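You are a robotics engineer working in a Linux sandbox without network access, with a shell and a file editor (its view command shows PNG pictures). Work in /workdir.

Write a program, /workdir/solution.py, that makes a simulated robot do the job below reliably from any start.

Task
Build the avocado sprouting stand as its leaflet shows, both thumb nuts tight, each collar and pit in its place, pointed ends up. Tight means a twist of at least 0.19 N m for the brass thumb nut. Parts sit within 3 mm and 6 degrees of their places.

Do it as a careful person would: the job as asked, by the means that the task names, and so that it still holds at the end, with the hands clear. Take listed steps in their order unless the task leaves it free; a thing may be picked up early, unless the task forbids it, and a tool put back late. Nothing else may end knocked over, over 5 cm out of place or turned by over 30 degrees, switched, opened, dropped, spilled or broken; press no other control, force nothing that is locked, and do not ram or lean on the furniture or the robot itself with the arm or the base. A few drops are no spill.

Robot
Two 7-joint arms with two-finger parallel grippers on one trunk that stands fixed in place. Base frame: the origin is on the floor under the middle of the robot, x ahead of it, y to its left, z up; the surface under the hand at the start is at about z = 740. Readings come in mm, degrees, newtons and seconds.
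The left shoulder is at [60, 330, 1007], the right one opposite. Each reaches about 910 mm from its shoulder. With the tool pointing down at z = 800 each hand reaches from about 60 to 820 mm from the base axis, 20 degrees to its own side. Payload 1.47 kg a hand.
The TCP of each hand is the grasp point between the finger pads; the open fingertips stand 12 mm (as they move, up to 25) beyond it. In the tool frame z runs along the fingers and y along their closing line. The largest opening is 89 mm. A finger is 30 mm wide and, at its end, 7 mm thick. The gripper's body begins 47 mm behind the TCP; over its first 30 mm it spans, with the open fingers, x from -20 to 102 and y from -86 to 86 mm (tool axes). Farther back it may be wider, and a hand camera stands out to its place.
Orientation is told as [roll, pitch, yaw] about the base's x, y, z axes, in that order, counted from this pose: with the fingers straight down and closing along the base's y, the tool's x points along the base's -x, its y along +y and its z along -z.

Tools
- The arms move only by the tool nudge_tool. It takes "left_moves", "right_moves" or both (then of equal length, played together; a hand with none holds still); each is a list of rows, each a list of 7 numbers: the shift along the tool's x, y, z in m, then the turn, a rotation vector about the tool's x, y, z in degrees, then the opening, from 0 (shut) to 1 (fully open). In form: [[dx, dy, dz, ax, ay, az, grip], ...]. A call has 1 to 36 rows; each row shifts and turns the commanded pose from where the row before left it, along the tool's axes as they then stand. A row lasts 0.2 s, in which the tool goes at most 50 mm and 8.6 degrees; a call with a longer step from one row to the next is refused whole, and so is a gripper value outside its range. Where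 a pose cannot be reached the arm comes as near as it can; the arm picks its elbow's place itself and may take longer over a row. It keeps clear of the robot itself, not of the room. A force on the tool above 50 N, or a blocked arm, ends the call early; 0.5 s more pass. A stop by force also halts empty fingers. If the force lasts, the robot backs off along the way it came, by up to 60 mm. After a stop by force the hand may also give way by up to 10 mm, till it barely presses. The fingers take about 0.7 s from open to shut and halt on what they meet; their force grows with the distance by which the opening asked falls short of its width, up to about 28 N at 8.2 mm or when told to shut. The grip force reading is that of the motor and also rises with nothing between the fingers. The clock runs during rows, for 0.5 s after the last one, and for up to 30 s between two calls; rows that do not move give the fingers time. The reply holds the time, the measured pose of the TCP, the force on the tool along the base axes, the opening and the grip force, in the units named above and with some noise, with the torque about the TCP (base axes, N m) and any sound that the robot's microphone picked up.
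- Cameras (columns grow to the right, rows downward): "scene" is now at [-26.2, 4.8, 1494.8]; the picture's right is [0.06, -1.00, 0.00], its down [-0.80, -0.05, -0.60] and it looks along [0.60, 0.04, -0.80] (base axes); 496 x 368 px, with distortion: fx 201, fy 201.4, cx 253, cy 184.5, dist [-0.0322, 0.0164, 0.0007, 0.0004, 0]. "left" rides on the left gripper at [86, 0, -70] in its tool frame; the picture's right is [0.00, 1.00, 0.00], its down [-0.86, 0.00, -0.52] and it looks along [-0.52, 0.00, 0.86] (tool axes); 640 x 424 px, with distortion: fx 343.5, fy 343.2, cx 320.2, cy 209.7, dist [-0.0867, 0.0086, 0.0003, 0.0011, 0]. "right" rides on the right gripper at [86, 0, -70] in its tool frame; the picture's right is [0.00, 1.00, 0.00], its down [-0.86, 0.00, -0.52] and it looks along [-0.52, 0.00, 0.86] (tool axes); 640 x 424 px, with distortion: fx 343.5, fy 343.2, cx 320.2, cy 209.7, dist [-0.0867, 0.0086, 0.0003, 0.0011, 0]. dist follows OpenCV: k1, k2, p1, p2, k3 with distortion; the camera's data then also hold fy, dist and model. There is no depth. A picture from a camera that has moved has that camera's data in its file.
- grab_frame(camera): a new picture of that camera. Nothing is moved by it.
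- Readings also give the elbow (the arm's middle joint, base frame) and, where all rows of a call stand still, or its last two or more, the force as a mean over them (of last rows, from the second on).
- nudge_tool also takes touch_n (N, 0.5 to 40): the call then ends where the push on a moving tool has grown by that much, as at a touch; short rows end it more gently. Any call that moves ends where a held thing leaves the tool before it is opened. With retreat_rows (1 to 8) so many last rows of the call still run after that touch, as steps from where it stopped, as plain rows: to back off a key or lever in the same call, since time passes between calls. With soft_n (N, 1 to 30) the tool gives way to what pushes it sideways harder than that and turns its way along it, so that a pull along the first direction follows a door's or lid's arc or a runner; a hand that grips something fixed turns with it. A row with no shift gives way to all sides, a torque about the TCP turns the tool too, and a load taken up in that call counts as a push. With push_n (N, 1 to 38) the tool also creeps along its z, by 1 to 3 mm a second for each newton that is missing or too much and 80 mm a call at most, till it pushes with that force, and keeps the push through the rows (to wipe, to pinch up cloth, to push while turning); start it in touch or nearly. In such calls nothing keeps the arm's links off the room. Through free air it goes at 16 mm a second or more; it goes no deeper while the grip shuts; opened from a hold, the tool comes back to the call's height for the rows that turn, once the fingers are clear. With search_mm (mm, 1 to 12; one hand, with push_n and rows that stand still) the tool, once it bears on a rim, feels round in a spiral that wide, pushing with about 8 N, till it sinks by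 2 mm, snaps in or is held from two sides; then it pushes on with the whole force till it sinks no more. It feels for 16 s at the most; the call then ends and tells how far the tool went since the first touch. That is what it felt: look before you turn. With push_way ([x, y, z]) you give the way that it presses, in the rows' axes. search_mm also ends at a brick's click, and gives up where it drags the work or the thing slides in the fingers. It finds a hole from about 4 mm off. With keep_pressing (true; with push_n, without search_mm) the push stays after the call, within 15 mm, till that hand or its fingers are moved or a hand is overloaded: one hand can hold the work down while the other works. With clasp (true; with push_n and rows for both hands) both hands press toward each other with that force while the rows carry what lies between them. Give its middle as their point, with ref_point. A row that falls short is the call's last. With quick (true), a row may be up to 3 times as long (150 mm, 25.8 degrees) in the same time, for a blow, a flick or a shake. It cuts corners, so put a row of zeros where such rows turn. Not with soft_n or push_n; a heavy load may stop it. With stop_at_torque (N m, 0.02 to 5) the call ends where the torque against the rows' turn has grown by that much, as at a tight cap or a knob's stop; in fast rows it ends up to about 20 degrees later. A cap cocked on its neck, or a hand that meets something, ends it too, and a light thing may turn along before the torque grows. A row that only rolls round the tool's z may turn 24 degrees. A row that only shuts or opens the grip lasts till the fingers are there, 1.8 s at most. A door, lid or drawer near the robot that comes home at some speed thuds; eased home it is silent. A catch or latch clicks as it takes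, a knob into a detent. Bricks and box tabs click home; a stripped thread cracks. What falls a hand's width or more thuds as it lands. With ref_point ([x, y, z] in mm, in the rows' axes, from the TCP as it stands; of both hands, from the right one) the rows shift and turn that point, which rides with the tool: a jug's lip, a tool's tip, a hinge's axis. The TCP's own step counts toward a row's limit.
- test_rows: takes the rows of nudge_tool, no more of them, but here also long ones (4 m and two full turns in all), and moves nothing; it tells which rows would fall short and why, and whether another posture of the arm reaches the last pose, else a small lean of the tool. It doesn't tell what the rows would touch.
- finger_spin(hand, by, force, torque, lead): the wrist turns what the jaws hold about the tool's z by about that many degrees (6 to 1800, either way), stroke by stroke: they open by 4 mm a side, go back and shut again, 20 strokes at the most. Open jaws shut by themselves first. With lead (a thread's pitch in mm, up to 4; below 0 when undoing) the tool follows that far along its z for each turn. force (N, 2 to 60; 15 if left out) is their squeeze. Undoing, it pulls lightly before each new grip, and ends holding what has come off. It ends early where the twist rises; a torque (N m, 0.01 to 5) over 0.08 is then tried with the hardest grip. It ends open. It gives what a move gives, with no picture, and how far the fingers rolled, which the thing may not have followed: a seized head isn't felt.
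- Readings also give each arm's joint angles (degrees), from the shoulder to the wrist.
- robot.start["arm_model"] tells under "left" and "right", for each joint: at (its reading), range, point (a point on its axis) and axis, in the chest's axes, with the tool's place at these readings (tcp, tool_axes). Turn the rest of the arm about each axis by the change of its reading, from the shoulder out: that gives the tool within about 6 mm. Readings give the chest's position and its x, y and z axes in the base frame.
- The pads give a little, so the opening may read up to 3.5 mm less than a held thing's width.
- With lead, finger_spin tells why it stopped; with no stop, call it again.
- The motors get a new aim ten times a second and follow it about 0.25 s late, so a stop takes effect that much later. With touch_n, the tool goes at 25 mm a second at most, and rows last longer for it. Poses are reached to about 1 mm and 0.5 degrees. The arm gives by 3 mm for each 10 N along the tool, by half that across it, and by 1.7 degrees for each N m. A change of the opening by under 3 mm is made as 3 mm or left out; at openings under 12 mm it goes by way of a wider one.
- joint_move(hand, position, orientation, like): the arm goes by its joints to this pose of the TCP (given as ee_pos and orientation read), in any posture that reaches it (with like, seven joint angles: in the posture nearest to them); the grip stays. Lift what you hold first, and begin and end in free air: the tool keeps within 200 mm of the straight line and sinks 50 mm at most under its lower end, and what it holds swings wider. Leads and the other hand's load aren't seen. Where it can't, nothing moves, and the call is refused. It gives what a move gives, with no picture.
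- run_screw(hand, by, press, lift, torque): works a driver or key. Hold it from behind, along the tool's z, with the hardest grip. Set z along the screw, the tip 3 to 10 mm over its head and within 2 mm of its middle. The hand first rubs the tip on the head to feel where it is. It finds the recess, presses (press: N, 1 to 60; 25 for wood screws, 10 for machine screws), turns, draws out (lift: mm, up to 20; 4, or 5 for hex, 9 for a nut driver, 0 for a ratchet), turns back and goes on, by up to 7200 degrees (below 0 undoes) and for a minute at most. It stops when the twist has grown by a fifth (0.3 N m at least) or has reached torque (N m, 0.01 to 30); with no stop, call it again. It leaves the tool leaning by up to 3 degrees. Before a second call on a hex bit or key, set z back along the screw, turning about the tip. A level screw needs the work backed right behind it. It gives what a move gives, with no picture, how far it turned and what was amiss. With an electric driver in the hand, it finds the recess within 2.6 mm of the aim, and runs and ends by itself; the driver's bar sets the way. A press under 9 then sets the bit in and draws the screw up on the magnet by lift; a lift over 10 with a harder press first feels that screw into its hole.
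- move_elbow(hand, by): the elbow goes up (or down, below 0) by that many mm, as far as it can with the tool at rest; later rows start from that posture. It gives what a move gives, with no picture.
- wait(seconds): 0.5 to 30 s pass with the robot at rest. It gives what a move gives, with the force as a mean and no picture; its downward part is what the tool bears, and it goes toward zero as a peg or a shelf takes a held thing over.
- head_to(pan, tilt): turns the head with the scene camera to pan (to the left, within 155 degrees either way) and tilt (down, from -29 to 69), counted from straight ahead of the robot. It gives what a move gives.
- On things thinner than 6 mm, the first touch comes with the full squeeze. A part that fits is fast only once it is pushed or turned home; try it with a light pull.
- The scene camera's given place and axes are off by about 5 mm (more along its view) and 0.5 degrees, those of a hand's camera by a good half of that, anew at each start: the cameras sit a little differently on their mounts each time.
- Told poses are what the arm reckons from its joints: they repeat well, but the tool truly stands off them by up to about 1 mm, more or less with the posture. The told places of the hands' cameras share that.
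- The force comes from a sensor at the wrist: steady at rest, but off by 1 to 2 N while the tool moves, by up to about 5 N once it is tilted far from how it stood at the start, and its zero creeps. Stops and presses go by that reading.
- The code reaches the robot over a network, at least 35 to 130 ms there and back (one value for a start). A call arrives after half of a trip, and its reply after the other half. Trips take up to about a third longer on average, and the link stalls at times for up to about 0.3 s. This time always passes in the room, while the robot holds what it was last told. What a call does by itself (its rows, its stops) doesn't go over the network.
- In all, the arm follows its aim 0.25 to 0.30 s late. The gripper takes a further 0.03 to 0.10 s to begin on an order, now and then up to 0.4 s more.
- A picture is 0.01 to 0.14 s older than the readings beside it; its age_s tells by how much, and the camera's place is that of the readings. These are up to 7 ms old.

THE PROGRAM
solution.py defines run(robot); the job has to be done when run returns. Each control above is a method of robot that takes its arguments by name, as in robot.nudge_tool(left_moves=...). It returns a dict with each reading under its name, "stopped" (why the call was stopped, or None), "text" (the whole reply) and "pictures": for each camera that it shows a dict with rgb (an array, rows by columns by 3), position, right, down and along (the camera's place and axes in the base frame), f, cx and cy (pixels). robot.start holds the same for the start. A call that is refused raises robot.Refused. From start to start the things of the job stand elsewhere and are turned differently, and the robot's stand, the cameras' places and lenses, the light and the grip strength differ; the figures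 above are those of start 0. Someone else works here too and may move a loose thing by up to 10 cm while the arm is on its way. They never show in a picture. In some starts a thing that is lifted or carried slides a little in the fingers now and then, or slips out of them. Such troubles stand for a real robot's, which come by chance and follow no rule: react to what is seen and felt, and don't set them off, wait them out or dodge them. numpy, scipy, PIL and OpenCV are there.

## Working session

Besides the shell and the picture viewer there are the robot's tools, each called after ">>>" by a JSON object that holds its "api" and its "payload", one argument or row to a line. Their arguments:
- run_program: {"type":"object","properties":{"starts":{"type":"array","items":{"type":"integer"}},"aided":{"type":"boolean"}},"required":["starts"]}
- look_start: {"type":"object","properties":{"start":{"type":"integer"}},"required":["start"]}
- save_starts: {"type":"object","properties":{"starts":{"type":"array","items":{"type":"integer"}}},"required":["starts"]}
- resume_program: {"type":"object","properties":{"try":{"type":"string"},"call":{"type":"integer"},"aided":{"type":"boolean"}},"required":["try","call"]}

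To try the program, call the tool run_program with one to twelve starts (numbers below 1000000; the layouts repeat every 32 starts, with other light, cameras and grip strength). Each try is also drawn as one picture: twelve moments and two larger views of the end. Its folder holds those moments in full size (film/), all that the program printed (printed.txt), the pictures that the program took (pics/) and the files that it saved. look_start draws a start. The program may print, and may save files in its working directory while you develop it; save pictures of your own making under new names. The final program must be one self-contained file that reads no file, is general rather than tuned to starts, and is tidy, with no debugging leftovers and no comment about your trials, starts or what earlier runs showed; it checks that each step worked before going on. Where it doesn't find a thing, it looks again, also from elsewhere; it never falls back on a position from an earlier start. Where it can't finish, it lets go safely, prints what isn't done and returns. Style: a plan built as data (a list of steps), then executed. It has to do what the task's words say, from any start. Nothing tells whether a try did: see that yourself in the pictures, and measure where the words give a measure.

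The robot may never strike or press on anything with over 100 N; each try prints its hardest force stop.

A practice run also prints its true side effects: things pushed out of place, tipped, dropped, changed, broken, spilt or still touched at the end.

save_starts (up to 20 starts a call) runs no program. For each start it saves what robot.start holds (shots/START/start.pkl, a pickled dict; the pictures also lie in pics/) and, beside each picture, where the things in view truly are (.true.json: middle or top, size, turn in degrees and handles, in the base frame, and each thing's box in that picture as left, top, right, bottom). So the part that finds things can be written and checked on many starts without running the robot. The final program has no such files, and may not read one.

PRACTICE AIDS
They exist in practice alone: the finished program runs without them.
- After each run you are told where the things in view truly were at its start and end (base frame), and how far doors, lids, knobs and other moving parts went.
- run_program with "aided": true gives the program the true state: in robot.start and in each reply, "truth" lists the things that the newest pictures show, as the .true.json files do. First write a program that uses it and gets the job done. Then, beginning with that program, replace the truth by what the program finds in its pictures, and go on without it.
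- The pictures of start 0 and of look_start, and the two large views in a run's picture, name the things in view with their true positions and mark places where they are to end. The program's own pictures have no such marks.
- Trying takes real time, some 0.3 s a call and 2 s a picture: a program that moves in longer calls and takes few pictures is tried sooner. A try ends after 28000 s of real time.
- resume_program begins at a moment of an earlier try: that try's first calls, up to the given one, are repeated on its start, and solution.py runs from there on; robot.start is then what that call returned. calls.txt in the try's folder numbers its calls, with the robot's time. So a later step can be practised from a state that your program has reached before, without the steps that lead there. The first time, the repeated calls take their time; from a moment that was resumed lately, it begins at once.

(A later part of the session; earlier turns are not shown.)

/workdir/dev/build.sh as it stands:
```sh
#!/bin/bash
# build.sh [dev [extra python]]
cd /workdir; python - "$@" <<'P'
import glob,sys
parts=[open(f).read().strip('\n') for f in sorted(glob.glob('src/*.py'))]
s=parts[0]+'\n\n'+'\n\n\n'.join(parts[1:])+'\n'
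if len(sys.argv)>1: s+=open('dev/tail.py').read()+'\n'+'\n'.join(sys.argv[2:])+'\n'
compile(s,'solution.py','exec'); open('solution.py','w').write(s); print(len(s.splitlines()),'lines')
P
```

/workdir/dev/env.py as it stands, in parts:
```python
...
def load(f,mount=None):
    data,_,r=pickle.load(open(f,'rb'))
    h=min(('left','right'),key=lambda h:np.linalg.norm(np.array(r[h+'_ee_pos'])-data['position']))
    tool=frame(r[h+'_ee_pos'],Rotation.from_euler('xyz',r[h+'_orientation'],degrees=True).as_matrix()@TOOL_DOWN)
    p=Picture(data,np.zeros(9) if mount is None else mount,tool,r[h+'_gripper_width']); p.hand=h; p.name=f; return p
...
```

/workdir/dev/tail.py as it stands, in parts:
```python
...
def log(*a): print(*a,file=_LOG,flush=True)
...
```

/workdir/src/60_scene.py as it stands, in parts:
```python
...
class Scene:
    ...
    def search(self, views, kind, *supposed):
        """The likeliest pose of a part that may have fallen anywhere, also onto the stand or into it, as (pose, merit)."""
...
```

```bash
cd /workdir && cat src/50_hand.py
```

```text
# ---------------------------------------------------------------- one arm


class Hand:
    """An arm with its gripper and camera."""

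    def __init__(self, link, name, side):
        self.link, self.name, self.side = link, name, side
        self.shoulder = np.array([60.0, 330.0 * side, 1007.0])
        self.mount = np.zeros(9)
        self.rest = frame((412, 330 * side, 1046), tool_turn(180, 31))
        self.parking = frame((340, 470 * side, 1070), tool_turn(180 + 20 * side, 15))
        self.seats = []
        self.aim = self.pose
        self.asked = FULL_OPENING
        self.part = None
        self.hold = None
        self.first_sight = None
        self.origin = None
        self.strained = False
        self.way_out = None

    def reading(self, name):
        return self.link.reply[f"{self.name}_{name}"]

    @property
    def told(self):
        turn = Rotation.from_euler("xyz", self.reading("orientation"), degrees=True).as_matrix()
        return frame(self.reading("ee_pos"), turn @ TOOL_DOWN)

    @property
    def pose(self):
        return shifted(self.told, self.mount[6:])

    @property
    def opening(self):
        return float(self.reading("gripper_width"))

    @property
    def force(self):
        return np.array(self.reading("ft_force"), float)

    @property
    def joints(self):
        return np.array(self.reading("joint angles"), float)

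    def pad(self):
        """The middle between the pads in the tool's frame, with y across them and z as far down as may be."""
        down = unit(-self.pose[2, :3] * (1, 0, 1))
        return frame((0, 0, finger_reach(self.opening) - 10), np.array([np.cross((0, 1, 0), down), (0, 1, 0), down]).T)

    def cramped(self):
        """Whether the elbow has wandered so far that a joint may run out of travel."""
        sideways = abs(np.prod(np.sin(np.radians(self.joints[1:3]))))
        return self.strained or sideways > 0.45 or bool((np.abs(self.joints[[0, 2, 4]]) > (100, 100, 60)).any())

    def wrist(self, tool):
        flange = tool[:3, 3] - WRIST_BACK * tool[:3, 2]
        inward = unit((self.shoulder - flange) * (1, 1, 0))
        lean = tool[:3, 2] - UP
        return flange + WRIST_ASIDE * (inward - lean * (inward @ tool[:3, 2]) / max(1 - tool[2, 2], 0.1))

    def forearm(self, tool):
        """The wrist's pose, with x along the forearm as flat as that may lie."""
        wrist = self.wrist(tool)
        way = self.shoulder + 130 * UP - wrist
        return flat(*wrist, heading(way)) @ frame(turn=swing((1, 0, 0), (np.linalg.norm(way[:2]), 0, way[2])))

    def spare_reach(self, tool):
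        return ARM_SPAN - float(np.linalg.norm(self.wrist(tool) - self.shoulder))

    def bearing(self, tool):
        return heading(tool[:3, 3] - WRIST_BACK * tool[:3, 2] - self.shoulder)

    def twist(self, tool):
        """About where the last joint stands at this pose; it ends near 175 degrees either way."""
        return wrap(tool_angles(tool[:3, :3])[0] - self.bearing(tool) - 180)

    def within_reach(self, tool, spare=8.0):
        """The pose, drawn toward the shoulder as far as the arm's length demands."""
        for _ in range(4):
            lack = spare - self.spare_reach(tool)
            if lack <= 0.2:
                break
            tool = shifted(tool, 1.05 * lack * unit((self.shoulder - self.wrist(tool)) * (1, 1, 0)))
        return tool

    def clear_of_shoulder(self, tool):
        outward = (tool[:3, 3] - WRIST_BACK * tool[:3, 2] - self.shoulder) * (1, 1, 0)
        return shifted(tool, max(0.0, 240 - np.linalg.norm(outward)) * unit(outward))

    def leg(self, start, end, stride):
        """Like line, but drawn in wherever the wrist would swing out of the arm's reach."""
        spare = min(15.0, self.spare_reach(start), self.spare_reach(end))
        return [self.within_reach(pose, spare) for pose in self.line(start, end, stride)]

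    def through(self, corners, stride=42.0):
        legs = [self.leg(a, b, stride) for a, b in zip(corners, corners[1:]) if np.abs(a - b).max() > 1e-3]
        return sum(legs, []) or corners[-1:]

    def climb(self, pose, height, spare, inward=0.0):
        """Poses from this one up to a height: at first straight, then drawn in till the arm has so much reach to spare."""
        rise = height - pose[2, 3]
        shares = np.linspace(0, 1, math.ceil(rise / 38) + 1)[1:]
        return [pose] + [self.within_reach(shifted(pose, (-inward * share ** 2, 0, rise * share)), 3 + (spare - 3) * share ** 2)
                         for share in shares]

    def line(self, start, end, stride=45.0, count=None):
        """Poses from start to end, turning the way that the last joint allows."""
        a, b = tool_angles(start[:3, :3]), tool_angles(end[:3, :3])
        around = self.twist(end) - self.twist(start) + wrap(self.bearing(end) - self.bearing(start))
        b[0] = a[0] + (wrap(b[0] - a[0]) if abs(wrap(b[0] - a[0])) < 20 else around)
        shift = end[:3, 3] - start[:3, 3]
        count = count or math.ceil(max(1, np.linalg.norm(shift) / stride, np.linalg.norm(b - a) / 8))
        return [frame(start[:3, 3] + shift * k, tool_turn(*(a + (b - a) * k))) for k in np.arange(1, count + 1) / count]

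    def rows(self, path, start=None):
        rows, last = [], self.aim if start is None else start
        grip = float(np.clip(self.asked / FULL_OPENING, 0, 1))
        for pose in path:
            step = inverse(last) @ pose
            count = math.ceil(max(np.linalg.norm(step[:3, 3]) / 49, np.linalg.norm(rotation_vector(step[:3, :3])) / 8.5, 0.5))
            for k in range(1, count + 1):
                nearer = pose if k == count else last @ frame(step[:3, 3] / (count - k + 1),
                                                              rotation(rotation_vector(step[:3, :3]) / (count - k + 1)))
                piece = inverse(last) @ nearer
                rows.append([*map(float, piece[:3, 3] / 1000), *map(float, rotation_vector(piece[:3, :3])), grip])
                last, step = nearer, inverse(nearer) @ pose
        return rows

    def play(self, path, **options):
        """Send the tool through the poses. Gives why it was stopped, or None."""
        rows = self.rows(path)
        for first in range(0, len(rows), 36):
            stopped = self.link.call("nudge_tool", **{f"{self.name}_moves": rows[first:first + 36]}, **options)["stopped"]
            if stopped:
                break
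        way = unit((path[-1] - [self.aim, *path][-2])[:3, 3]) * bool(stopped)
        reached = shifted(path[-1], way * (way @ (self.pose - path[-1])[:3, 3]))
        miss = as_six(inverse(reached) @ self.pose)
        near = np.linalg.norm(miss[:3]) < 5 and np.linalg.norm(miss[3:]) < 2
        self.aim = reached @ offset(0.4 * miss) if near else self.pose
        return stopped

    def reset(self):
        """Go to the resting pose in a posture that leaves the wrist room to turn either way."""
        self.link.call("joint_move", hand=self.name, position=self.rest[:3, 3].tolist(), orientation=[0, 31, 180],
                       like=[0, -50, 0, 155, 0, 44, 0])
        self.aim, self.strained = self.pose, False

    def move(self, goal, stride=45.0, **options):
        return self.play(self.line(self.aim, goal, stride), **options)

    def set_opening(self, width):
        self.asked = float(np.clip(width, 0, FULL_OPENING))
        self.link.call("nudge_tool", **{f"{self.name}_moves": self.rows([self.aim] * 2)})

    def picture(self):
        data = self.link.robot.grab_frame(camera=self.name)["pictures"][self.name]
        picture = Picture(data, self.mount, self.told, self.opening)
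        self.seats.append(as_six(inverse(self.told) @ picture.told))
        picture.told_tool = picture.told @ inverse(offset(np.median(self.seats, 0)))
        if self.part:
            self.part.pose = picture.tool @ self.hold
        return picture


class Link:
    """The robot, with its latest readings."""

    def __init__(self, robot):
        self.robot = robot
        self.reply = robot.start

    def call(self, control, **arguments):
        try:
            self.reply = getattr(self.robot, control)(**arguments)
        except self.robot.Refused as refusal:
            raise Trouble(f"{control} was refused: {refusal}") from refusal
        return self.reply
```

```bash
cd /workdir && python - <<'E'
import pickle
s=pickle.load(open('shots/0/start.pkl','rb'))
print([j['range'] for j in s['arm_model']['left']['joints']] if 'joints' in s['arm_model']['left'] else s['arm_model']['left'])
E
sed -n 214,217p runs/030_start254/calls.txt; cat dev/resume.py; grep -n "def tool_turn" -A22 src/10_geometry.py; grep -n -B12 -A12 -i "force" runs/030_start249/log.txt | grep -v -E "finger n|study|meas|rolled|time_s" | grep -B14 -A14 -E "STOP.*(force|above)" | cut -c1-220
```

```text
{'at': [40.07, -11.45, -13.11, 119.09, -2.76, 72.12, -151.89], 'range': [[-175.0, 175.0], [-116.0, 118.0], [-175.0, 175.0], [-3.0, 181.0], [-175.0, 175.0], [-95.0, 178.0], [-175.0, 175.0]], 'point': [[60.0, 330.0, 0.0], [60.0, 330.0, 0.0], [15.5, 367.5, 287.2], [61.5, 344.3, 297.3], [371.9, 183.1, 265.6], [371.9, 183.1, 265.6], [438.9, 147.4, 168.6]], 'axis': [[0.0, 0.0, -1.0], [0.6438, 0.7652, 0.0], [0.152, -0.1278, -0.9801], [0.4568, 0.8884, -0.0451], [-0.8398, 0.4474, 0.3076], [0.4704, 0.8824, 0.0008], [0.0001, -0.0009, 1.0]], 'slides': [False, False, False, False, False, False, False], 'tcp': [438.9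, 147.6, 18.8], 'tool_axes': [[-1.0, -0.0008, 0.0001], [-0.0008, 1.0, 0.0009], [-0.0001, 0.0009, -1.0]]}
214 583.0 s nudge_tool
215 584.2 s nudge_tool
216 585.4 s nudge_tool
217 586.6 s nudge_tool
# resume.py RUN step|r|pN [laststep] [extra py|@file] -> builds solution.py, prints try/call   (pN: things as of picture N)
import sys,glob,pickle,base64,subprocess,os
run=glob.glob(f'/workdir/runs/{sys.argv[1]}*')[0]; a=sys.argv[2]; j=int(sys.argv[3]) if len(sys.argv)>3 else 99
rows=[l.split() for l in open(run+'/calls.txt') if l[0].isdigit()]
if a[0]=='p':
    p=pickle.load(open(f'{run}/p{int(a[1:]):03d}.pkl','rb')); off=len(rows)-p.get('total',len(rows))
    grabs=[k for k,r in enumerate(rows) if r[3]=='grab_frame']; npics=len(glob.glob(run+'/p[0-9]*.pkl')); k=grabs[len(grabs)-1-npics+int(a[1:])-1]
    while rows[k][3] in('grab_frame','test_rows'): k-=1
    n=[int(rows[k][0])]; t=float(rows[k][1])
    S=[(pickle.load(open(f,'rb')),f) for f in glob.glob(run+'/[sr][0-9]*.pkl')]; d,f=max((x for x in S if x[0]['t']<=t+.1),key=lambda x:x[0]['t']); i=int(f[-6:-4]) if f[-7]=='s' else -1
    homes={nm:v.get('home') for nm,v in d['things'] if nm in('BASE','RACK','HOLDER')}
    d['things']=[(nm,dict(pose=T,goal=g,doubtful=bool(g is None and abs(T[2,2])<.9 and nm!='leafy'),**({'home':homes[nm]} if homes.get(nm) is not None else {}))) for nm,T,g in p['things']]
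    for h in d['hands']: h.pop('aim'); h.pop('asked')
    raw=pickle.dumps(d)
else:
    i=-1 if a=='r' else int(a)
    f=f'{run}/s{i:02d}.pkl' if i>=0 else [x for x in (f'{run}/r00.pkl',f'{run}/s00.pkl') if os.path.exists(x)][0]
    raw=open(f,'rb').read(); t=pickle.loads(raw)['t']
    n=[int(r[0]) for r in rows if abs(float(r[1])-t)<0.051 and r[3] not in('grab_frame','test_rows')]
x=f"Builder.survey=lambda b:_load(b,{base64.b64encode(raw)!r})\nPLAN[1:]=PLAN[{i+2}:{j+3}]\n"+"\n".join(open(a[1:]).read() if a[0]=='@' else a for a in sys.argv[4:])
subprocess.run(['/workdir/dev/build.sh','dev',x]); print('try',os.path.basename(run),'call',n,'step',i)
96:def tool_turn(yaw, pitch=0.0, roll=0.0):
97-    """A tool orientation. A positive pitch lifts the camera's side and aims the fingers that way."""
98-    return rotation((0, 0, yaw)) @ rotation((roll, pitch, 0)) @ TOOL_DOWN
99-
100-
101-def tool_angles(turn):
102-    """The yaw, pitch and roll that tool_turn takes."""
103-    yaw = heading((swing(turn[:, 2], -UP) @ turn @ TOOL_DOWN)[:, 0])
104-    roll, pitch, _ = rotation_vector(rotation((0, 0, -yaw)) @ turn @ TOOL_DOWN)
105-    return np.array([yaw, pitch, roll])
106-
107-
108-def ring(radius, z, centre=(0.0, 0.0), count=32):
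109-    a = np.arange(count) * 2 * np.pi / count
110-    return np.c_[centre[0] + radius * np.cos(a), centre[1] + radius * np.sin(a), np.full(count, float(z))]
111-
112-
113-def rectangle(half_x, half_y, z, centre=(0.0, 0.0)):
114-    return np.array([[centre[0] + i * half_x, centre[1] + j * half_y, z]
115-                     for i, j in ((1, -1), (1, 1), (-1, 1), (-1, -1))], float)
116-
117-
118-def lattice(xs, ys, zs, spacing=1e9):
250-  #190 t656 r nudge_ n15  p[ 648.  -140.3  910.3] a[-162.3   -0.    -0.1] F[0.1 0.3 0. ] w88.9  q[12 32  8 83 -4 65  3]
251-  #192 t660 r nudge_ n15  p[ 647.8 -139.9  910.1] a[-61.9   0.1   0. ] F[-0.1  0.4  0.3] w88.9  q[  0  34  24  83 -14  67 -92]
--
558-  #398 t1024 r nudge_ n21  p[636.2 -99.3 949.8] a[-129.7   70.     0.2] F[ 1.8  1.3 -0.3] w34.1  q[-55  68  88 130  30 -21 -98]
559-    hold p117 (0.05, 5, 3) ag0.34 [ 0.  -0.  -0.9  0.5 -3.9 -0. ]
560-    hold p117 (4, 5, 6) ag1.00 [ 9.2 -0.  -7.5  0.4  0.8  0.2]
562-  #400 t1025 r nudge_ n1  p[ 629.  -106.2  949.6] a[-129.1   68.8    0.3] F[1.5 1.2 0.6] w34.1  
563-  #401 t1029 r nudge_ n16 {'touch_n': 4} p[ 628.7 -107.2  887.5] a[-129.    68.9    0.3] F[0.7 1.1 2.6] w34.1  q[ -55   77   83  131   28  -24 -105]
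564-  #402 t1030 r nudge_ n3  p[ 628.9 -107.   887.3] a[-129.2   69.4    0.5] F[0.  0.2 9.4] w34.1  
565-  #403 t1031 r nudge_ n3  p[ 629.  -106.8  887.1] a[-128.8   69.5    0.6] F[-1.9 -0.5 18.1] w34.1  
566-  #404 t1032 r nudge_ n3  p[ 629.  -106.8  887. ] a[-129.1   69.7    0.6] F[-2.5 -1.  24.9] w34.1  
567-  #405 t1034 r nudge_ n3  p[ 629.  -106.6  886.7] a[-129.2   69.6    0.8] F[-2.  -0.6 32.8] w34.1  
568-  #406 t1035 r nudge_ n3  p[ 629.2 -106.8  886.6] a[-128.9   69.7    0.8] F[-1.1  0.6 39.1] w34.1  
569-  #407 t1036 r nudge_ n3  p[ 629.5 -106.6  886.6] a[-128.8   69.4    0.8] F[-2.2 -0.8 46. ] w34.1  
570:  #408 t1038 r nudge_ n3  p[ 629.9 -106.4  887.3] a[-129.1   69.8    0.7] F[0.2 0.7 4. ] w34.1 STOP row 3: the force on the tool passed its limit at 52 N (the readings are from after the stop) 
571-  #409 t1039 r nudge_ n3  p[ 630.  -106.8  887. ] a[-129.1   69.7    0.4] F[ 0.2  0.8 10.8] w34.1  
572-  #410 t1040 r nudge_ n3  p[ 629.5 -106.8  886.8] a[-129.4   69.9    0.7] F[ 0.5  0.8 17.4] w34.1  
573-  #411 t1041 r nudge_ n3  p[ 629.7 -106.5  886.9] a[-128.7   69.5    0.9] F[ 0.8  0.4 26. ] w34.1  
574-  #412 t1042 r nudge_ n3  p[ 629.6 -106.8  886.8] a[-129.2   69.6    0.7] F[ 2.   1.5 31.6] w34.1  
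575-  #413 t1044 r nudge_ n3  p[ 629.5 -107.1  886.6] a[-128.9   69.6    0.7] F[ 3.6  2.5 38.2] w34.1  
576-POISE False [0.92, 0.16, 6.02] lean [-0.4 -0.3] seat [643.7 -88.7 852.5] nominal [0.2 1.5]
577-  #414 t1045 r nudge_ n5  p[ 626.9 -107.6  917.1] a[-129.5   66.5   -0.1] F[1.7 1.  0.1] w34.1  
578-  #415 t1047 r nudge_ n5  p[ 628.7 -108.2  943.2] a[-128.6   69.2    0.9] F[1.4 1.3 0.3] w34.1  
579-    hold p118 (0.05, 5, 3) ag0.99 [ 0.   0.  -0.1 -0.  -0.   0.5]
580-    hold p118 (4, 5, 6) ag0.99 [ 0.1  0.  -0.1 -0.1 -0.8  0.5]
582-  #417 t1048 r nudge_ n1  p[ 628.3 -107.8  942.8] a[-129.1   69.1    0.8] F[1.5 0.8 0.2] w34.1  
```

```bash
cd /workdir && sed -n '545,557p;577,640p' runs/030_start249/log.txt | grep -v -E "study|meas " | cut -c1-200; python - <<'E'
import glob,re,numpy as np
out=[]
for f in sorted(glob.glob('/workdir/runs/0[23][0567]*/log.txt')):
    L=open(f).read().split('\n')
    for i,l in enumerate(L):
        if l.startswith('POISE'):
            F=[];j=i-1
            while 'touch_n' not in L[j]: F.append(L[j]); j-=1
            g=lambda s:np.array(re.search(r'F\[(.*?)\]',s).group(1).split(),float)
            F=[g(s) for s in F if ' F[' in s]; r=g(L[j-1]) if ' F[' in L[j-1] else g(L[j])
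            out.append((round(max([np.linalg.norm(x-r) for x in F],default=0),1),len(F),l[6:11],f[14:26]))
print(len(out),sorted(out)[-14:]); print(np.percentile([o[0] for o in out],[50,80,90,95]))
E
```

```text
EXAMINED leafy True [399.   65.9 758.7] [ 0.   1.  -0.1] 
  MOVE leafy [399.   65.9 758.7] right final=True to [645.1 -88.5 852.6] cost 67 [-90. -24.   0.] c5 [-130.   70.    0.] c62
  #389 t1007 l nudge_ n17  p[ 340.5  470.3 1070. ] a[-160.1   14.9   -0.2] F[0.1 0.1 0.1] w88.9  q[ 62 -82 -37 135 -55 108  48]
  #390 t1012 r nudge_ n23  p[398.5 102.7 825.3] a[-90.2 -24.   -0.4] F[ 0.  -0.1  0.3] w57.2  q[ 30  48  41  80 -38  88 -13]
  #392 t1014 r nudge_ n1  p[398.6 102.5 810.2] a[-90.3 -24.2   0.1] F[0.  0.5 0. ] w57.2  
  #393 t1016 r nudge_ n1 {'touch_n': 6} p[398.7 102.2 770.6] a[-90.3 -24.2   0.1] F[-0.1  0.4  0.2] w57.2  
  #395 t1018 r nudge_ n2  p[398.5 102.3 770.8] a[-90.3 -24.2   0.1] F[0.  0.4 0.2] w34.8  
    hold p116 (1.5, 0.05, 0.05) ag0.94 [-0.5 -0.  -0.  -0.2 -0.   0.3]
    hold p116 (4, 5, 6) ag0.96 [ 0.3  0.  -0.6 -0.1  1.5  0.4]
    hold p116 (0.05, 5, 3) ag0.93 [ 0.   0.  -0.4 -0.1  0.9  0.4]
  #397 t1019 r nudge_ n1  p[398.6 102.2 781.1] a[-90.3 -24.2   0.1] F[0.2 0.  0.1] w34.1  
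  #414 t1045 r nudge_ n5  p[ 626.9 -107.6  917.1] a[-129.5   66.5   -0.1] F[1.7 1.  0.1] w34.1  
  #415 t1047 r nudge_ n5  p[ 628.7 -108.2  943.2] a[-128.6   69.2    0.9] F[1.4 1.3 0.3] w34.1  
    hold p118 (0.05, 5, 3) ag0.99 [ 0.   0.  -0.1 -0.  -0.   0.5]
    hold p118 (4, 5, 6) ag0.99 [ 0.1  0.  -0.1 -0.1 -0.8  0.5]
  #417 t1048 r nudge_ n1  p[ 628.3 -107.8  942.8] a[-129.1   69.1    0.8] F[1.5 0.8 0.2] w34.1  
  #418 t1052 r nudge_ n15 {'touch_n': 4} p[ 628.5 -108.2  887.4] a[-129.2   69.3    0.8] F[1.6 1.3 2.5] w34.1  q[ -55   77   83  132   24  -25 -103]
  #419 t1053 r nudge_ n3  p[ 628.6 -108.1  887.2] a[-129.2   69.5    0.5] F[1.3 0.8 9.6] w34.1  
POISE True [0.15, -0.11, 6.58] lean [-0.2 -0.4] seat [643.6 -89.5 852.5] nominal [-0.2  1.4]
  #420 t1055 r nudge_ n2  p[ 628.4 -108.1  887.3] a[-129.2   69.5    0.5] F[1.5 1.2 0. ] w56.3  
  #421 t1056 r nudge_ n3  p[ 595.1 -148.   901. ] a[-129.3   68.8    0.3] F[1.3 1.4 0.3] w56.3  
  #422 t1060 r nudge_ n12  p[ 414.  -329.7 1046.2] a[-179.8   31.2    0. ] F[0.8 0.7 0.1] w88.4  q[-172   50  173  155   -9   44    6]
  #423 t1066 r joint_ n0  p[ 412.8 -329.1 1045.8] a[-179.9   31.     0.2] F[1.  0.7 0.4] w88.4  
  #424 t1070 r nudge_ n19  p[ 643.7  -90.1 1011.5] a[-47.7 -19.8  -0. ] F[-0.1  0.3  0.1] w88.4  q[ 30  27  -2  76 -19  73 -98]
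  #426 t1077 r nudge_ n30  p[ 643.3  -90.4 1011.3] a[ 92.4 -20.   -0. ] F[0.1 0.3 0. ] w88.4  q[ 36  30 -28  75  34  77  91]
SITS leafy False 2 [-1.3 -3.2  1.3] tilt 9.4 [3.2 8.8] 
TROUBLE the part does not sit right
  #428 t1080 r nudge_ n5  p[ 646.7  -84.4 1037.6] a[102.5   0.1  -0. ] F[ 0.1  0.3 -0.1] w88.4  
  #430 t1083 r nudge_ n15  p[ 646.7  -84.3 1037.7] a[-157.3    0.2   -0. ] F[0.1 0.9 0.1] w88.4  q[ 32  37 -16  55  10  89  -4]
  #432 t1087 r nudge_ n15  p[ 646.8  -84.4 1037.3] a[-57.2   0.1   0.2] F[ 0.1  0.1 -0.3] w88.4  q[  22   36    1   55   -1   89 -100]
EXAMINED leafy True [644.  -90.4 855.9] [0.1 0.1 1. ] 
  MOVE leafy [644.  -90.4 855.9] right final=True to [645.3 -88.1 852.6] cost 72 [ 89. -43.   3.] c27 [105. -50.   0.] c40
  #434 t1102 r nudge_ n31  p[ 648.4 -129.7  936.4] a[ 88.7 -42.7   3.6] F[0.3 0.4 0.5] w56.3  q[ 23  32 -24  88  58  75  70]
  #436 t1103 r nudge_ n1  p[ 647.3 -120.2  926.7] a[ 88.7 -42.6   3.6] F[0.7 1.  0. ] w56.3  
  #437 t1105 r nudge_ n1 {'touch_n': 6} p[646.9 -93.5 896.9] a[ 88.9 -42.6   3.2] F[0.5 0.8 0.1] w56.3  
  #439 t1107 r nudge_ n2  p[646.5 -93.  897. ] a[ 88.9 -42.6   3.2] F[0.4 0.2 0.1] w34.8  
    hold p126 (1.5, 0.05, 0.05) ag0.47 [-1.7 -0.   0.  -0.3  0.   0. ]
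    hold p126 (4, 5, 6) ag0.66 [-0.2 -0.   2.2 -0.2  4.1 -0.2]
    hold p126 (0.05, 5, 3) ag0.69 [-0.  -0.   2.1 -0.1  2.1 -0.3]
  #441 t1109 r nudge_ n5  p[649.2 -85.3 955.3] a[ 88.9 -42.6   3.2] F[ 0.5  0.8 -0.6] w34.8  
  #442 t1111 r nudge_ n6  p[647.2 -96.1 954.9] a[105.6 -49.8  -0.2] F[ 0.5  0.5 -0.3] w34.8  
    hold p127 (0.05, 5, 3) ag0.95 [ 0.  -0.   2.4 -0.4  3.4 -0.4]
    hold p127 (4, 5, 6) ag0.96 [ 0.5  0.   2.4 -0.4  3.8 -0.3]
  #444 t1112 r nudge_ n1  p[647.1 -96.1 954.9] a[105.6 -49.8  -0.2] F[0.5 0.7 0. ] w34.8  
  #445 t1116 r nudge_ n15 {'touch_n': 4} p[647.2 -96.3 898.4] a[105.1 -50.3  -0.3] F[ 0.4  0.7 -0.1] w34.8  q[ 17  43 -18  78  61  84  57]
  #446 t1117 r nudge_ n3  p[647.5 -95.8 896.6] a[105.2 -50.1  -0.4] F[-0.3  0.6  4.4] w34.8  
  #447 t1118 r nudge_ n3  p[647.2 -95.9 896.6] a[105.2 -50.   -0.4] F[-1.1  0.1  6.1] w34.8  
  #448 t1119 r nudge_ n3  p[647.7 -95.9 896.6] a[105.2 -50.   -0.4] F[-1.5  0.   7.8] w34.8  
  #449 t1120 r nudge_ n3  p[647.4 -96.3 896.5] a[105.7 -50.4  -0.4] F[-0.3  0.1  8. ] w34.8  
  #450 t1122 r nudge_ n3  p[647.2 -96.  896.5] a[105.3 -50.   -0.5] F[-0.9  0.2 10. ] w34.8  
POISE True [0.26, 0.14, 3.53] lean [-0.2 -0. ] seat [645.  -88.6 852.5] nominal [-0.3 -0.5]
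  #451 t1123 r nudge_ n2  p[647.1 -96.  896.5] a[105.2 -50.   -0.4] F[0.3 0.4 0.2] w57.6  
  #452 t1125 r nudge_ n3  p[ 657.9 -136.7  924.9] a[104.9 -49.7   0.2] F[ 0.3  0.4 -0.2] w57.6  
  #453 t1130 r nudge_ n22  p[ 411.8 -331.3 1045.1] a[-179.8   30.9   -0.1] F[ 1.2  0.9 -0.1] w88.4  q[ 32 -56 -26 154 -34  51  26]
  #454 t1132 r joint_ n0  p[ 412.3 -329.2 1046. ] a[-179.9   31.    -0. ] F[1.1 0.6 0.1] w88.4  
  #455 t1135 r nudge_ n15  p[ 645.5  -89.2 1007.6] a[ 92.6 -20.    0.1] F[ 0.7  0.7 -0.2] w88.4  q[ -3  30  26  76   7  71 105]
  #457 t1142 r nudge_ n30  p[ 645.   -89.5 1008.8] a[-47.8 -20.    0.1] F[0.6 0.6 0.1] w88.4  q[ -4  37  52  74 -48  84 -85]
SITS leafy True 2 [ 0.4 -1.1  0.1] tilt 1.2 [-0.1  1.2] 
STEP 14 the stake t1142.2 cpu 65
  MOVE STAKE [ 740.9 -381.2  752. ] right final=True to [665.6 -49.1 746.1] cost 78 [180.  60.  -0.] c25 [120.  60.   0.] c53
  #459 t1150 r nudge_ n19  p[ 412.1 -330.  1046.7] a[179.8  31.   -0.1] F[0.6 1.1 0. ] w28.4  q[-45 -61  33 152  46  59 -36]
133 [(np.float64(4.3), 3, 'True ', '025_start193'), (np.float64(4.3), 4, 'True ', '027_start244'), (np.float64(4.5), 3, 'True ', '026_start235'), (np.float64(5.9), 5, 'True ', '030_start251'), (np.float64(6.6), 5, 'True ', '030_start253'), (np.float64(7.0), 4, 'True ', '030_start253'), (np.float64(9.4), 1, 'True ', '030_start249'), (np.float64(10.1), 5, 'True ', '030_start249'), (np.float64(17.1), 12, 'True ', '025_start223'), (np.float64(18.8), 12, 'False', '025_start223'), (np.float64(21.1), 12, 'False', '030_start248'), (np.float64(21.3), 12, 'False', '030_start248'), (np.float64(22.4), 12, 'False', '030_start248'), (np.float64(45.6), 12, 'False', '030_start249')]
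[1.6  3.06 4.24 9.68]
```

```bash
cd /workdir && n=$(grep -n "POISE False" runs/030_start248/log.txt | head -1 | cut -d: -f1); sed -n "$((n-34)),$((n+1))p" runs/030_start248/log.txt | grep -v -E "study|meas " | cut -c1-170; awk -v n=$n 'NR>n' runs/030_start248/log.txt | grep -E "EXAMINED|TROUBLE|MOVE|STEP|SITS|LOWER|POISE" | cut -c1-170
```

```text
SITS bare True 2 [-0.  -0.3  0.6] tilt 3.5 [1.9 2.9] 
STEP 12 the sprouted pit t777.1 cpu 37
  MOVE sprouted [ 717.2 -293.8  788. ] right final=True to [645.5  40.7 852.5] cost 31 [120.  20.  -0.] c13 [-150.   20.    0.] c17
  #285 t784 l nudge_ n24  p[ 339.7  470.4 1069.9] a[-159.9   15.1    0.1] F[ 0.4 -0.4  1.2] w88.4  q[ -6 -48 -15 142 -12  70   5]
  #286 t788 r nudge_ n15  p[ 720.5 -298.1  883.2] a[120.1  19.7   0.1] F[-0.1 -0.4 -0.3] w56.3  q[  7  37   1  83 -23  56  80]
  #288 t790 r nudge_ n1  p[ 719.6 -296.8  868.5] a[120.1  19.8   0.1] F[-0.1 -0.3 -0.1] w56.3  
  #289 t792 r nudge_ n1 {'touch_n': 6} p[ 720.1 -297.3  827.7] a[120.1  20.1   0.1] F[ 0.  -0.3  0. ] w56.3  
  #291 t794 r nudge_ n2  p[ 719.9 -297.5  827.8] a[120.   20.1   0.1] F[-0.5 -0.4  0.2] w34.7  
    hold p90 (1.5, 0.05, 0.05) ag0.86 [-0.1  0.  -0.   0.   0.  -0. ]
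    hold p90 (4, 5, 6) ag0.87 [ 0.1  0.  -0.3  0.  -0.2  0. ]
    hold p90 (0.05, 5, 3) ag0.85 [ 0.   0.  -0.2 -0.   0.5 -0. ]
  #293 t796 r nudge_ n4  p[ 719.3 -297.1  870.8] a[120.1  20.1   0.1] F[-0.1 -0.3 -0.9] w34.7  
  #294 t800 r nudge_ n16  p[649.7  43.7 941.6] a[-149.9   20.2    0.3] F[-0.5 -0.2 -0.6] w34.7  q[ 15  34  24  83 -20  46  14]
    hold p91 (0.05, 5, 3) ag0.93 [-0.  -0.  -2.6  0.  -2.8  0. ]
    hold p91 (4, 5, 6) ag0.87 [-1.3 -0.  -2.1  0.   1.8 -0. ]
  #296 t801 r nudge_ n1  p[649.2  43.4 941. ] a[-150.    23.2   -0. ] F[-0.4  0.  -0.8] w34.7  
  #297 t804 r nudge_ n12 {'touch_n': 4} p[649.1  43.9 895.4] a[-149.9   23.6    0.3] F[-0.5  0.  -0.6] w34.7  q[ 15  35  21  91 -23  34  17]
  #298 t805 r nudge_ n3  p[649.9  44.  894.3] a[-149.8   23.7    0.1] F[-0.9  0.   3.2] w34.7  
  #299 t806 r nudge_ n3  p[649.7  43.9 894.2] a[-149.8   23.6    0.2] F[-0.2  0.3  5.3] w34.7  
  #300 t808 r nudge_ n3  p[649.9  44.1 894.2] a[-149.8   23.6    0.2] F[-1.4 -0.7  8. ] w34.7  
  #301 t809 r nudge_ n3  p[649.8  43.9 894.2] a[-149.8   23.7    0.2] F[-0.8 -0.2  8.9] w34.7  
  #302 t810 r nudge_ n3  p[649.8  43.9 894.2] a[-149.9   23.6    0.2] F[-0.3 -0.8 10.5] w34.7  
  #303 t811 r nudge_ n3  p[650.   44.  894.1] a[-149.9   23.4    0.2] F[-0.9 -0.8 11.8] w34.7  
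  #304 t813 r nudge_ n3  p[650.   44.  894.1] a[-149.9   23.5    0.2] F[-1.1 -0.9 12.8] w34.7  
  #305 t814 r nudge_ n3  p[649.6  43.7 894.1] a[-149.9   23.7    0.2] F[ 0.1 -0.1 14.3] w34.7  
  #306 t815 r nudge_ n3  p[649.8  43.9 894.1] a[-149.4   23.7    0.1] F[-0.8 -0.9 16.7] w34.7  
  #307 t816 r nudge_ n3  p[650.   43.9 894.1] a[-149.8   23.7    0.1] F[-1.7 -1.4 17.8] w34.7  
  #308 t817 r nudge_ n3  p[649.6  43.8 894.1] a[-149.9   23.9    0.1] F[ 0.  -0.7 18.4] w34.7  
  #309 t819 r nudge_ n3  p[649.8  44.  894. ] a[-149.9   23.5    0.2] F[-0.7 -0.5 20.3] w34.7  
POISE False [0.81, 0.48, 4.39] lean [-0.2  0. ] seat [645.2  41.3 852.5] nominal [-0.4  0. ]
  #310 t820 r nudge_ n4  p[646.3  42.  920.1] a[-149.9   22.1    0.2] F[-0.2  0.1 -0.9] w34.7  
POISE False [0.84, 0.75, 4.48] lean [-0.2 -0. ] seat [644.2  40.6 852.5] nominal [-1.3 -0.4]
POISE False [0.7, 0.3, 4.37] lean [-0.4 -0.1] seat [644.7  41.3 852.5] nominal [-0.9 -0.1]
TROUBLE the part does not go into its place
LOWER sprouted True pecks 0 [-0.3 -0.4 12. ] tilt 0.3
EXAMINED sprouted True [ 717.5 -293.7  788. ] [ 0. -0.  1.] 
  MOVE sprouted [ 717.5 -293.7  788. ] right final=True to [645.6  41.4 852.5] cost 30 [120.  20.  -0.] c13 [-150.   20.    0.] c17
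POISE True [0.28, -0.08, 1.3] lean [-0.  -0.1] seat [645.1  41.8 852.5] nominal [-0.5  0.2]
SITS sprouted False 2 [ 0.2 -0.8  0.6] tilt 4.3 [-1.1  4.2] 
TROUBLE the part does not sit right
  MOVE sprouted [645.7  40.  853.2] left final=True to [645.5  40.7 852.5] cost 27 [105.  14.   0.] c14 [165.  10.   0.] c14
POISE True [0.16, -0.11, 1.15] lean [-0.  -0.1] seat [645.3  41.8 852.5] nominal [-0.6  0.5]
SITS sprouted True 2 [-0.5  0.2  0.7] tilt 0.3 [-0.3  0.2] 
STEP 13 the leafy pit t974.7 cpu 46
  MOVE leafy [436.  -83.5 758.3] right final=True to [645.8 -37.  852.6] cost 65 [-80. -33.  -0.] c16 [-150.   60.    0.] c49
POISE True [-0.1, 0.06, 0.68] lean [0.2 0. ] seat [646.5 -36.6 852.5] nominal [1.3 0.8]
SITS leafy True 2 [0.9 0.1 0.7] tilt 2.3 [0.4 2.2] 
STEP 14 the stake t1028.4 cpu 49
  MOVE STAKE [ 716.6 -329.3  752. ] right final=True to [667.    2.2 746. ] cost 93 [-180.   30.    0.] c7 [135.  30.   0.] c27
LOWER STAKE True pecks 0 [-0.5  0.5 -0.1] tilt 0.3
SITS STAKE True 1 [-0.4 -0.  -0. ] tilt 0.0 [0. 0.] 
SITS bare True 2 [0.3 0.3 0.3] tilt 2.2 [1.2 1.8] 
SITS sprouted True 2 [-0.3  0.6  0.6] tilt 0.5 [-0.5 -0.1] 
SITS leafy True 2 [1.2 0.4 0.5] tilt 1.9 [-0.1  1.9] 
```

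```bash
cd /workdir && for s in 247 249 250 251 252 253; do echo == $s; grep -E "TROUBLE|LOWER.*(False|pecks [1-9])|POISE False|SITS.*False|final=False" runs/030_start$s/log.txt | cut -c1-120;  grep -E "fingers rolled: " runs/030_start$s/log.txt | grep -v time_s | sed -E 's/.*rolled: ([0-9]+)\.0 \| strokes: ([0-9]+)( \| stopped: the twist)?.*/\1(\2)\3/; s/ \| stopped: the twist/T /' | tr '\n' ' '; echo; done
```

```text
== 247
  MOVE leafy [ 600.7 -101.8  757. ] left final=False to [628.  388.  757.5] cost 70 [168. -10.  10.] c16 [ 45. -10.   0.
LOWER POST True pecks 2 [-0.4 -0.1 -0.8] tilt 0.2
TROUBLE the part is not where it was seen
LOWER VASE False pecks 16 [0.6 2.5 5.2] tilt 2.9
SITS VASE False 1 [-17.9  25.8   4.2] tilt 17.3 [  9.7 -14. ] 
SITS leafy False 2 [2.3 0.1 0.3] tilt 6.3 [-6.2  0.6] 
TROUBLE the part does not sit right
LOWER STAKE True pecks 14 [-2.2 -0.5  0.2] tilt 0.3
1080(7) 900(6) 205(4)T  1070(7) 900(6) 205(4)T  
== 249
LOWER POST True pecks 2 [-0.1 -0.9  0.2] tilt 0.2
SITS NUT False 1 [ 2.5 -1.3  4.6] tilt 5.1 [4.2 2.9] 
  MOVE NUT [433.5 298.6 739.9] left final=False to [400.   0. 740.] cost 28 [135.   0.  -0.] c1 [135.   0.   0.] c0
TROUBLE the fingers did not close on the part
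SITS NUT False 1 [1.4 0.3 4.3] tilt 4.6 [ 4.4 -1.4] 
LOWER VASE True pecks 11 [ 0.1 -1.6  1. ] tilt 1.7
LOWER yellow True pecks 2 [-0.4 -0.5 -0.1] tilt 0.2
  MOVE leafy [ 628.3 -242.6  759. ] right final=False to [400.   63.  757.5] cost 81 [-137.    6.    0.] c1 [-90.  10.  
POISE False [0.92, 0.16, 6.02] lean [-0.4 -0.3] seat [643.7 -88.7 852.5] nominal [0.2 1.5]
SITS leafy False 2 [-1.3 -3.2  1.3] tilt 9.4 [3.2 8.8] 
TROUBLE the part does not sit right
TROUBLE the stand is not where it was
LOWER STAKE True pecks 1 [-0.7 -0.3 -2.5] tilt 0.0
1070(7) 910(6) 207(4)T  1070(7) 900(6) 217(5)T  
== 250
  MOVE NUT [680.1 150.1 739.9] left final=False to [360.  80. 740.] cost 32 [120.  20.   0.] c4 [135.  20.   0.] c3
TROUBLE the part is not where it was seen
SITS NUT False 1 [1.6 0.8 4.7] tilt 4.7 [4.5 1.6] 
LOWER VASE True pecks 1 [ 0.1 -0.2  0.4] tilt 0.7
SITS bare False 2 [ 2.1  0.2 -0.1] tilt 8.4 [-6.3 -5.4] 
TROUBLE the part does not sit right
TROUBLE the part has shifted
1060(7) 1090(7) 21(2)T  1090(7) 900(6) 363(5)T  
== 251
LOWER POST True pecks 4 [-1.1  0.1 -0.5] tilt 0.2
LOWER POST True pecks 1 [-0.   0.4 -0.3] tilt 0.1
LOWER NUT True pecks 2 [-0.7  0.1 -0. ] tilt 0.2
LOWER VASE True pecks 7 [-0.9  0.6  0.3] tilt 0.9
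  MOVE white [742.5 -15.6 740. ] right final=False to [400. 320. 740.] cost 39 [-165.   10.   -0.] c15 [-120.   10.    0
1060(7) 920(6) 206(4)T  1070(7) 900(6) 206(4)T  
== 252
LOWER POST True pecks 1 [-0.8 -0.  -0.6] tilt 0.3
LOWER POST True pecks 1 [ 0.   0.2 -1. ] tilt 0.3
SITS NUT False 1 [ 1.7 -0.8  2.8] tilt 4.7 [4.1 2.3] 
SITS bare False 2 [2.9 2.2 0.5] tilt 10.4 [-8.9 -5.3] 
TROUBLE the part does not sit right
  MOVE leafy [741.    3.6 758.9] right final=False to [400.  -17.  757.5] cost 99 [102. -14. -10.] c18 [-90. -10.   0.] 
SITS leafy False 2 [ 0.  -1.9 -0.1] tilt 5.3 [2.3 4.7] 
TROUBLE the part does not sit right
1090(7) 900(6) 210(4)T  1080(7) 900(6) 611(9)T  
== 253
LOWER POST True pecks 1 [-0.6 -0.1 -0.4] tilt 0.3
SITS NUT False 1 [ 0.8 -1.1  3.6] tilt 6.4 [6.1 1.8] 
  MOVE NUT [709.3 154.8 740.1] left final=False to [400.  80. 740.] cost 32 [165.   0.  -0.] c3 [150.   0.   0.] c0
SITS NUT False 1 [1.2 0.4 2.9] tilt 2.7 [ 1.  -2.5] 
LOWER VASE True pecks 1 [0.1 0.8 0.8] tilt 0.7
LOWER VASE True pecks 1 [ 0.  -0.2  0.4] tilt 0.9
SITS VASE False 1 [ 1.7 -7.1 -0.3] tilt 3.9 [-0.9  3.8] 
SITS sprouted False 2 [2.1 0.3 0.7] tilt 6.3 [-4.8 -4. ] 
TROUBLE the part does not sit right
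  MOVE leafy [ 844.8 -362.   758.3] right final=False to [400.   57.  757.5] cost 128 [133.  24.   1.] c15 [-75.  20.  -
1070(7) 920(6) 182(4)T  1090(7) 900(6) 195(4)T  
```

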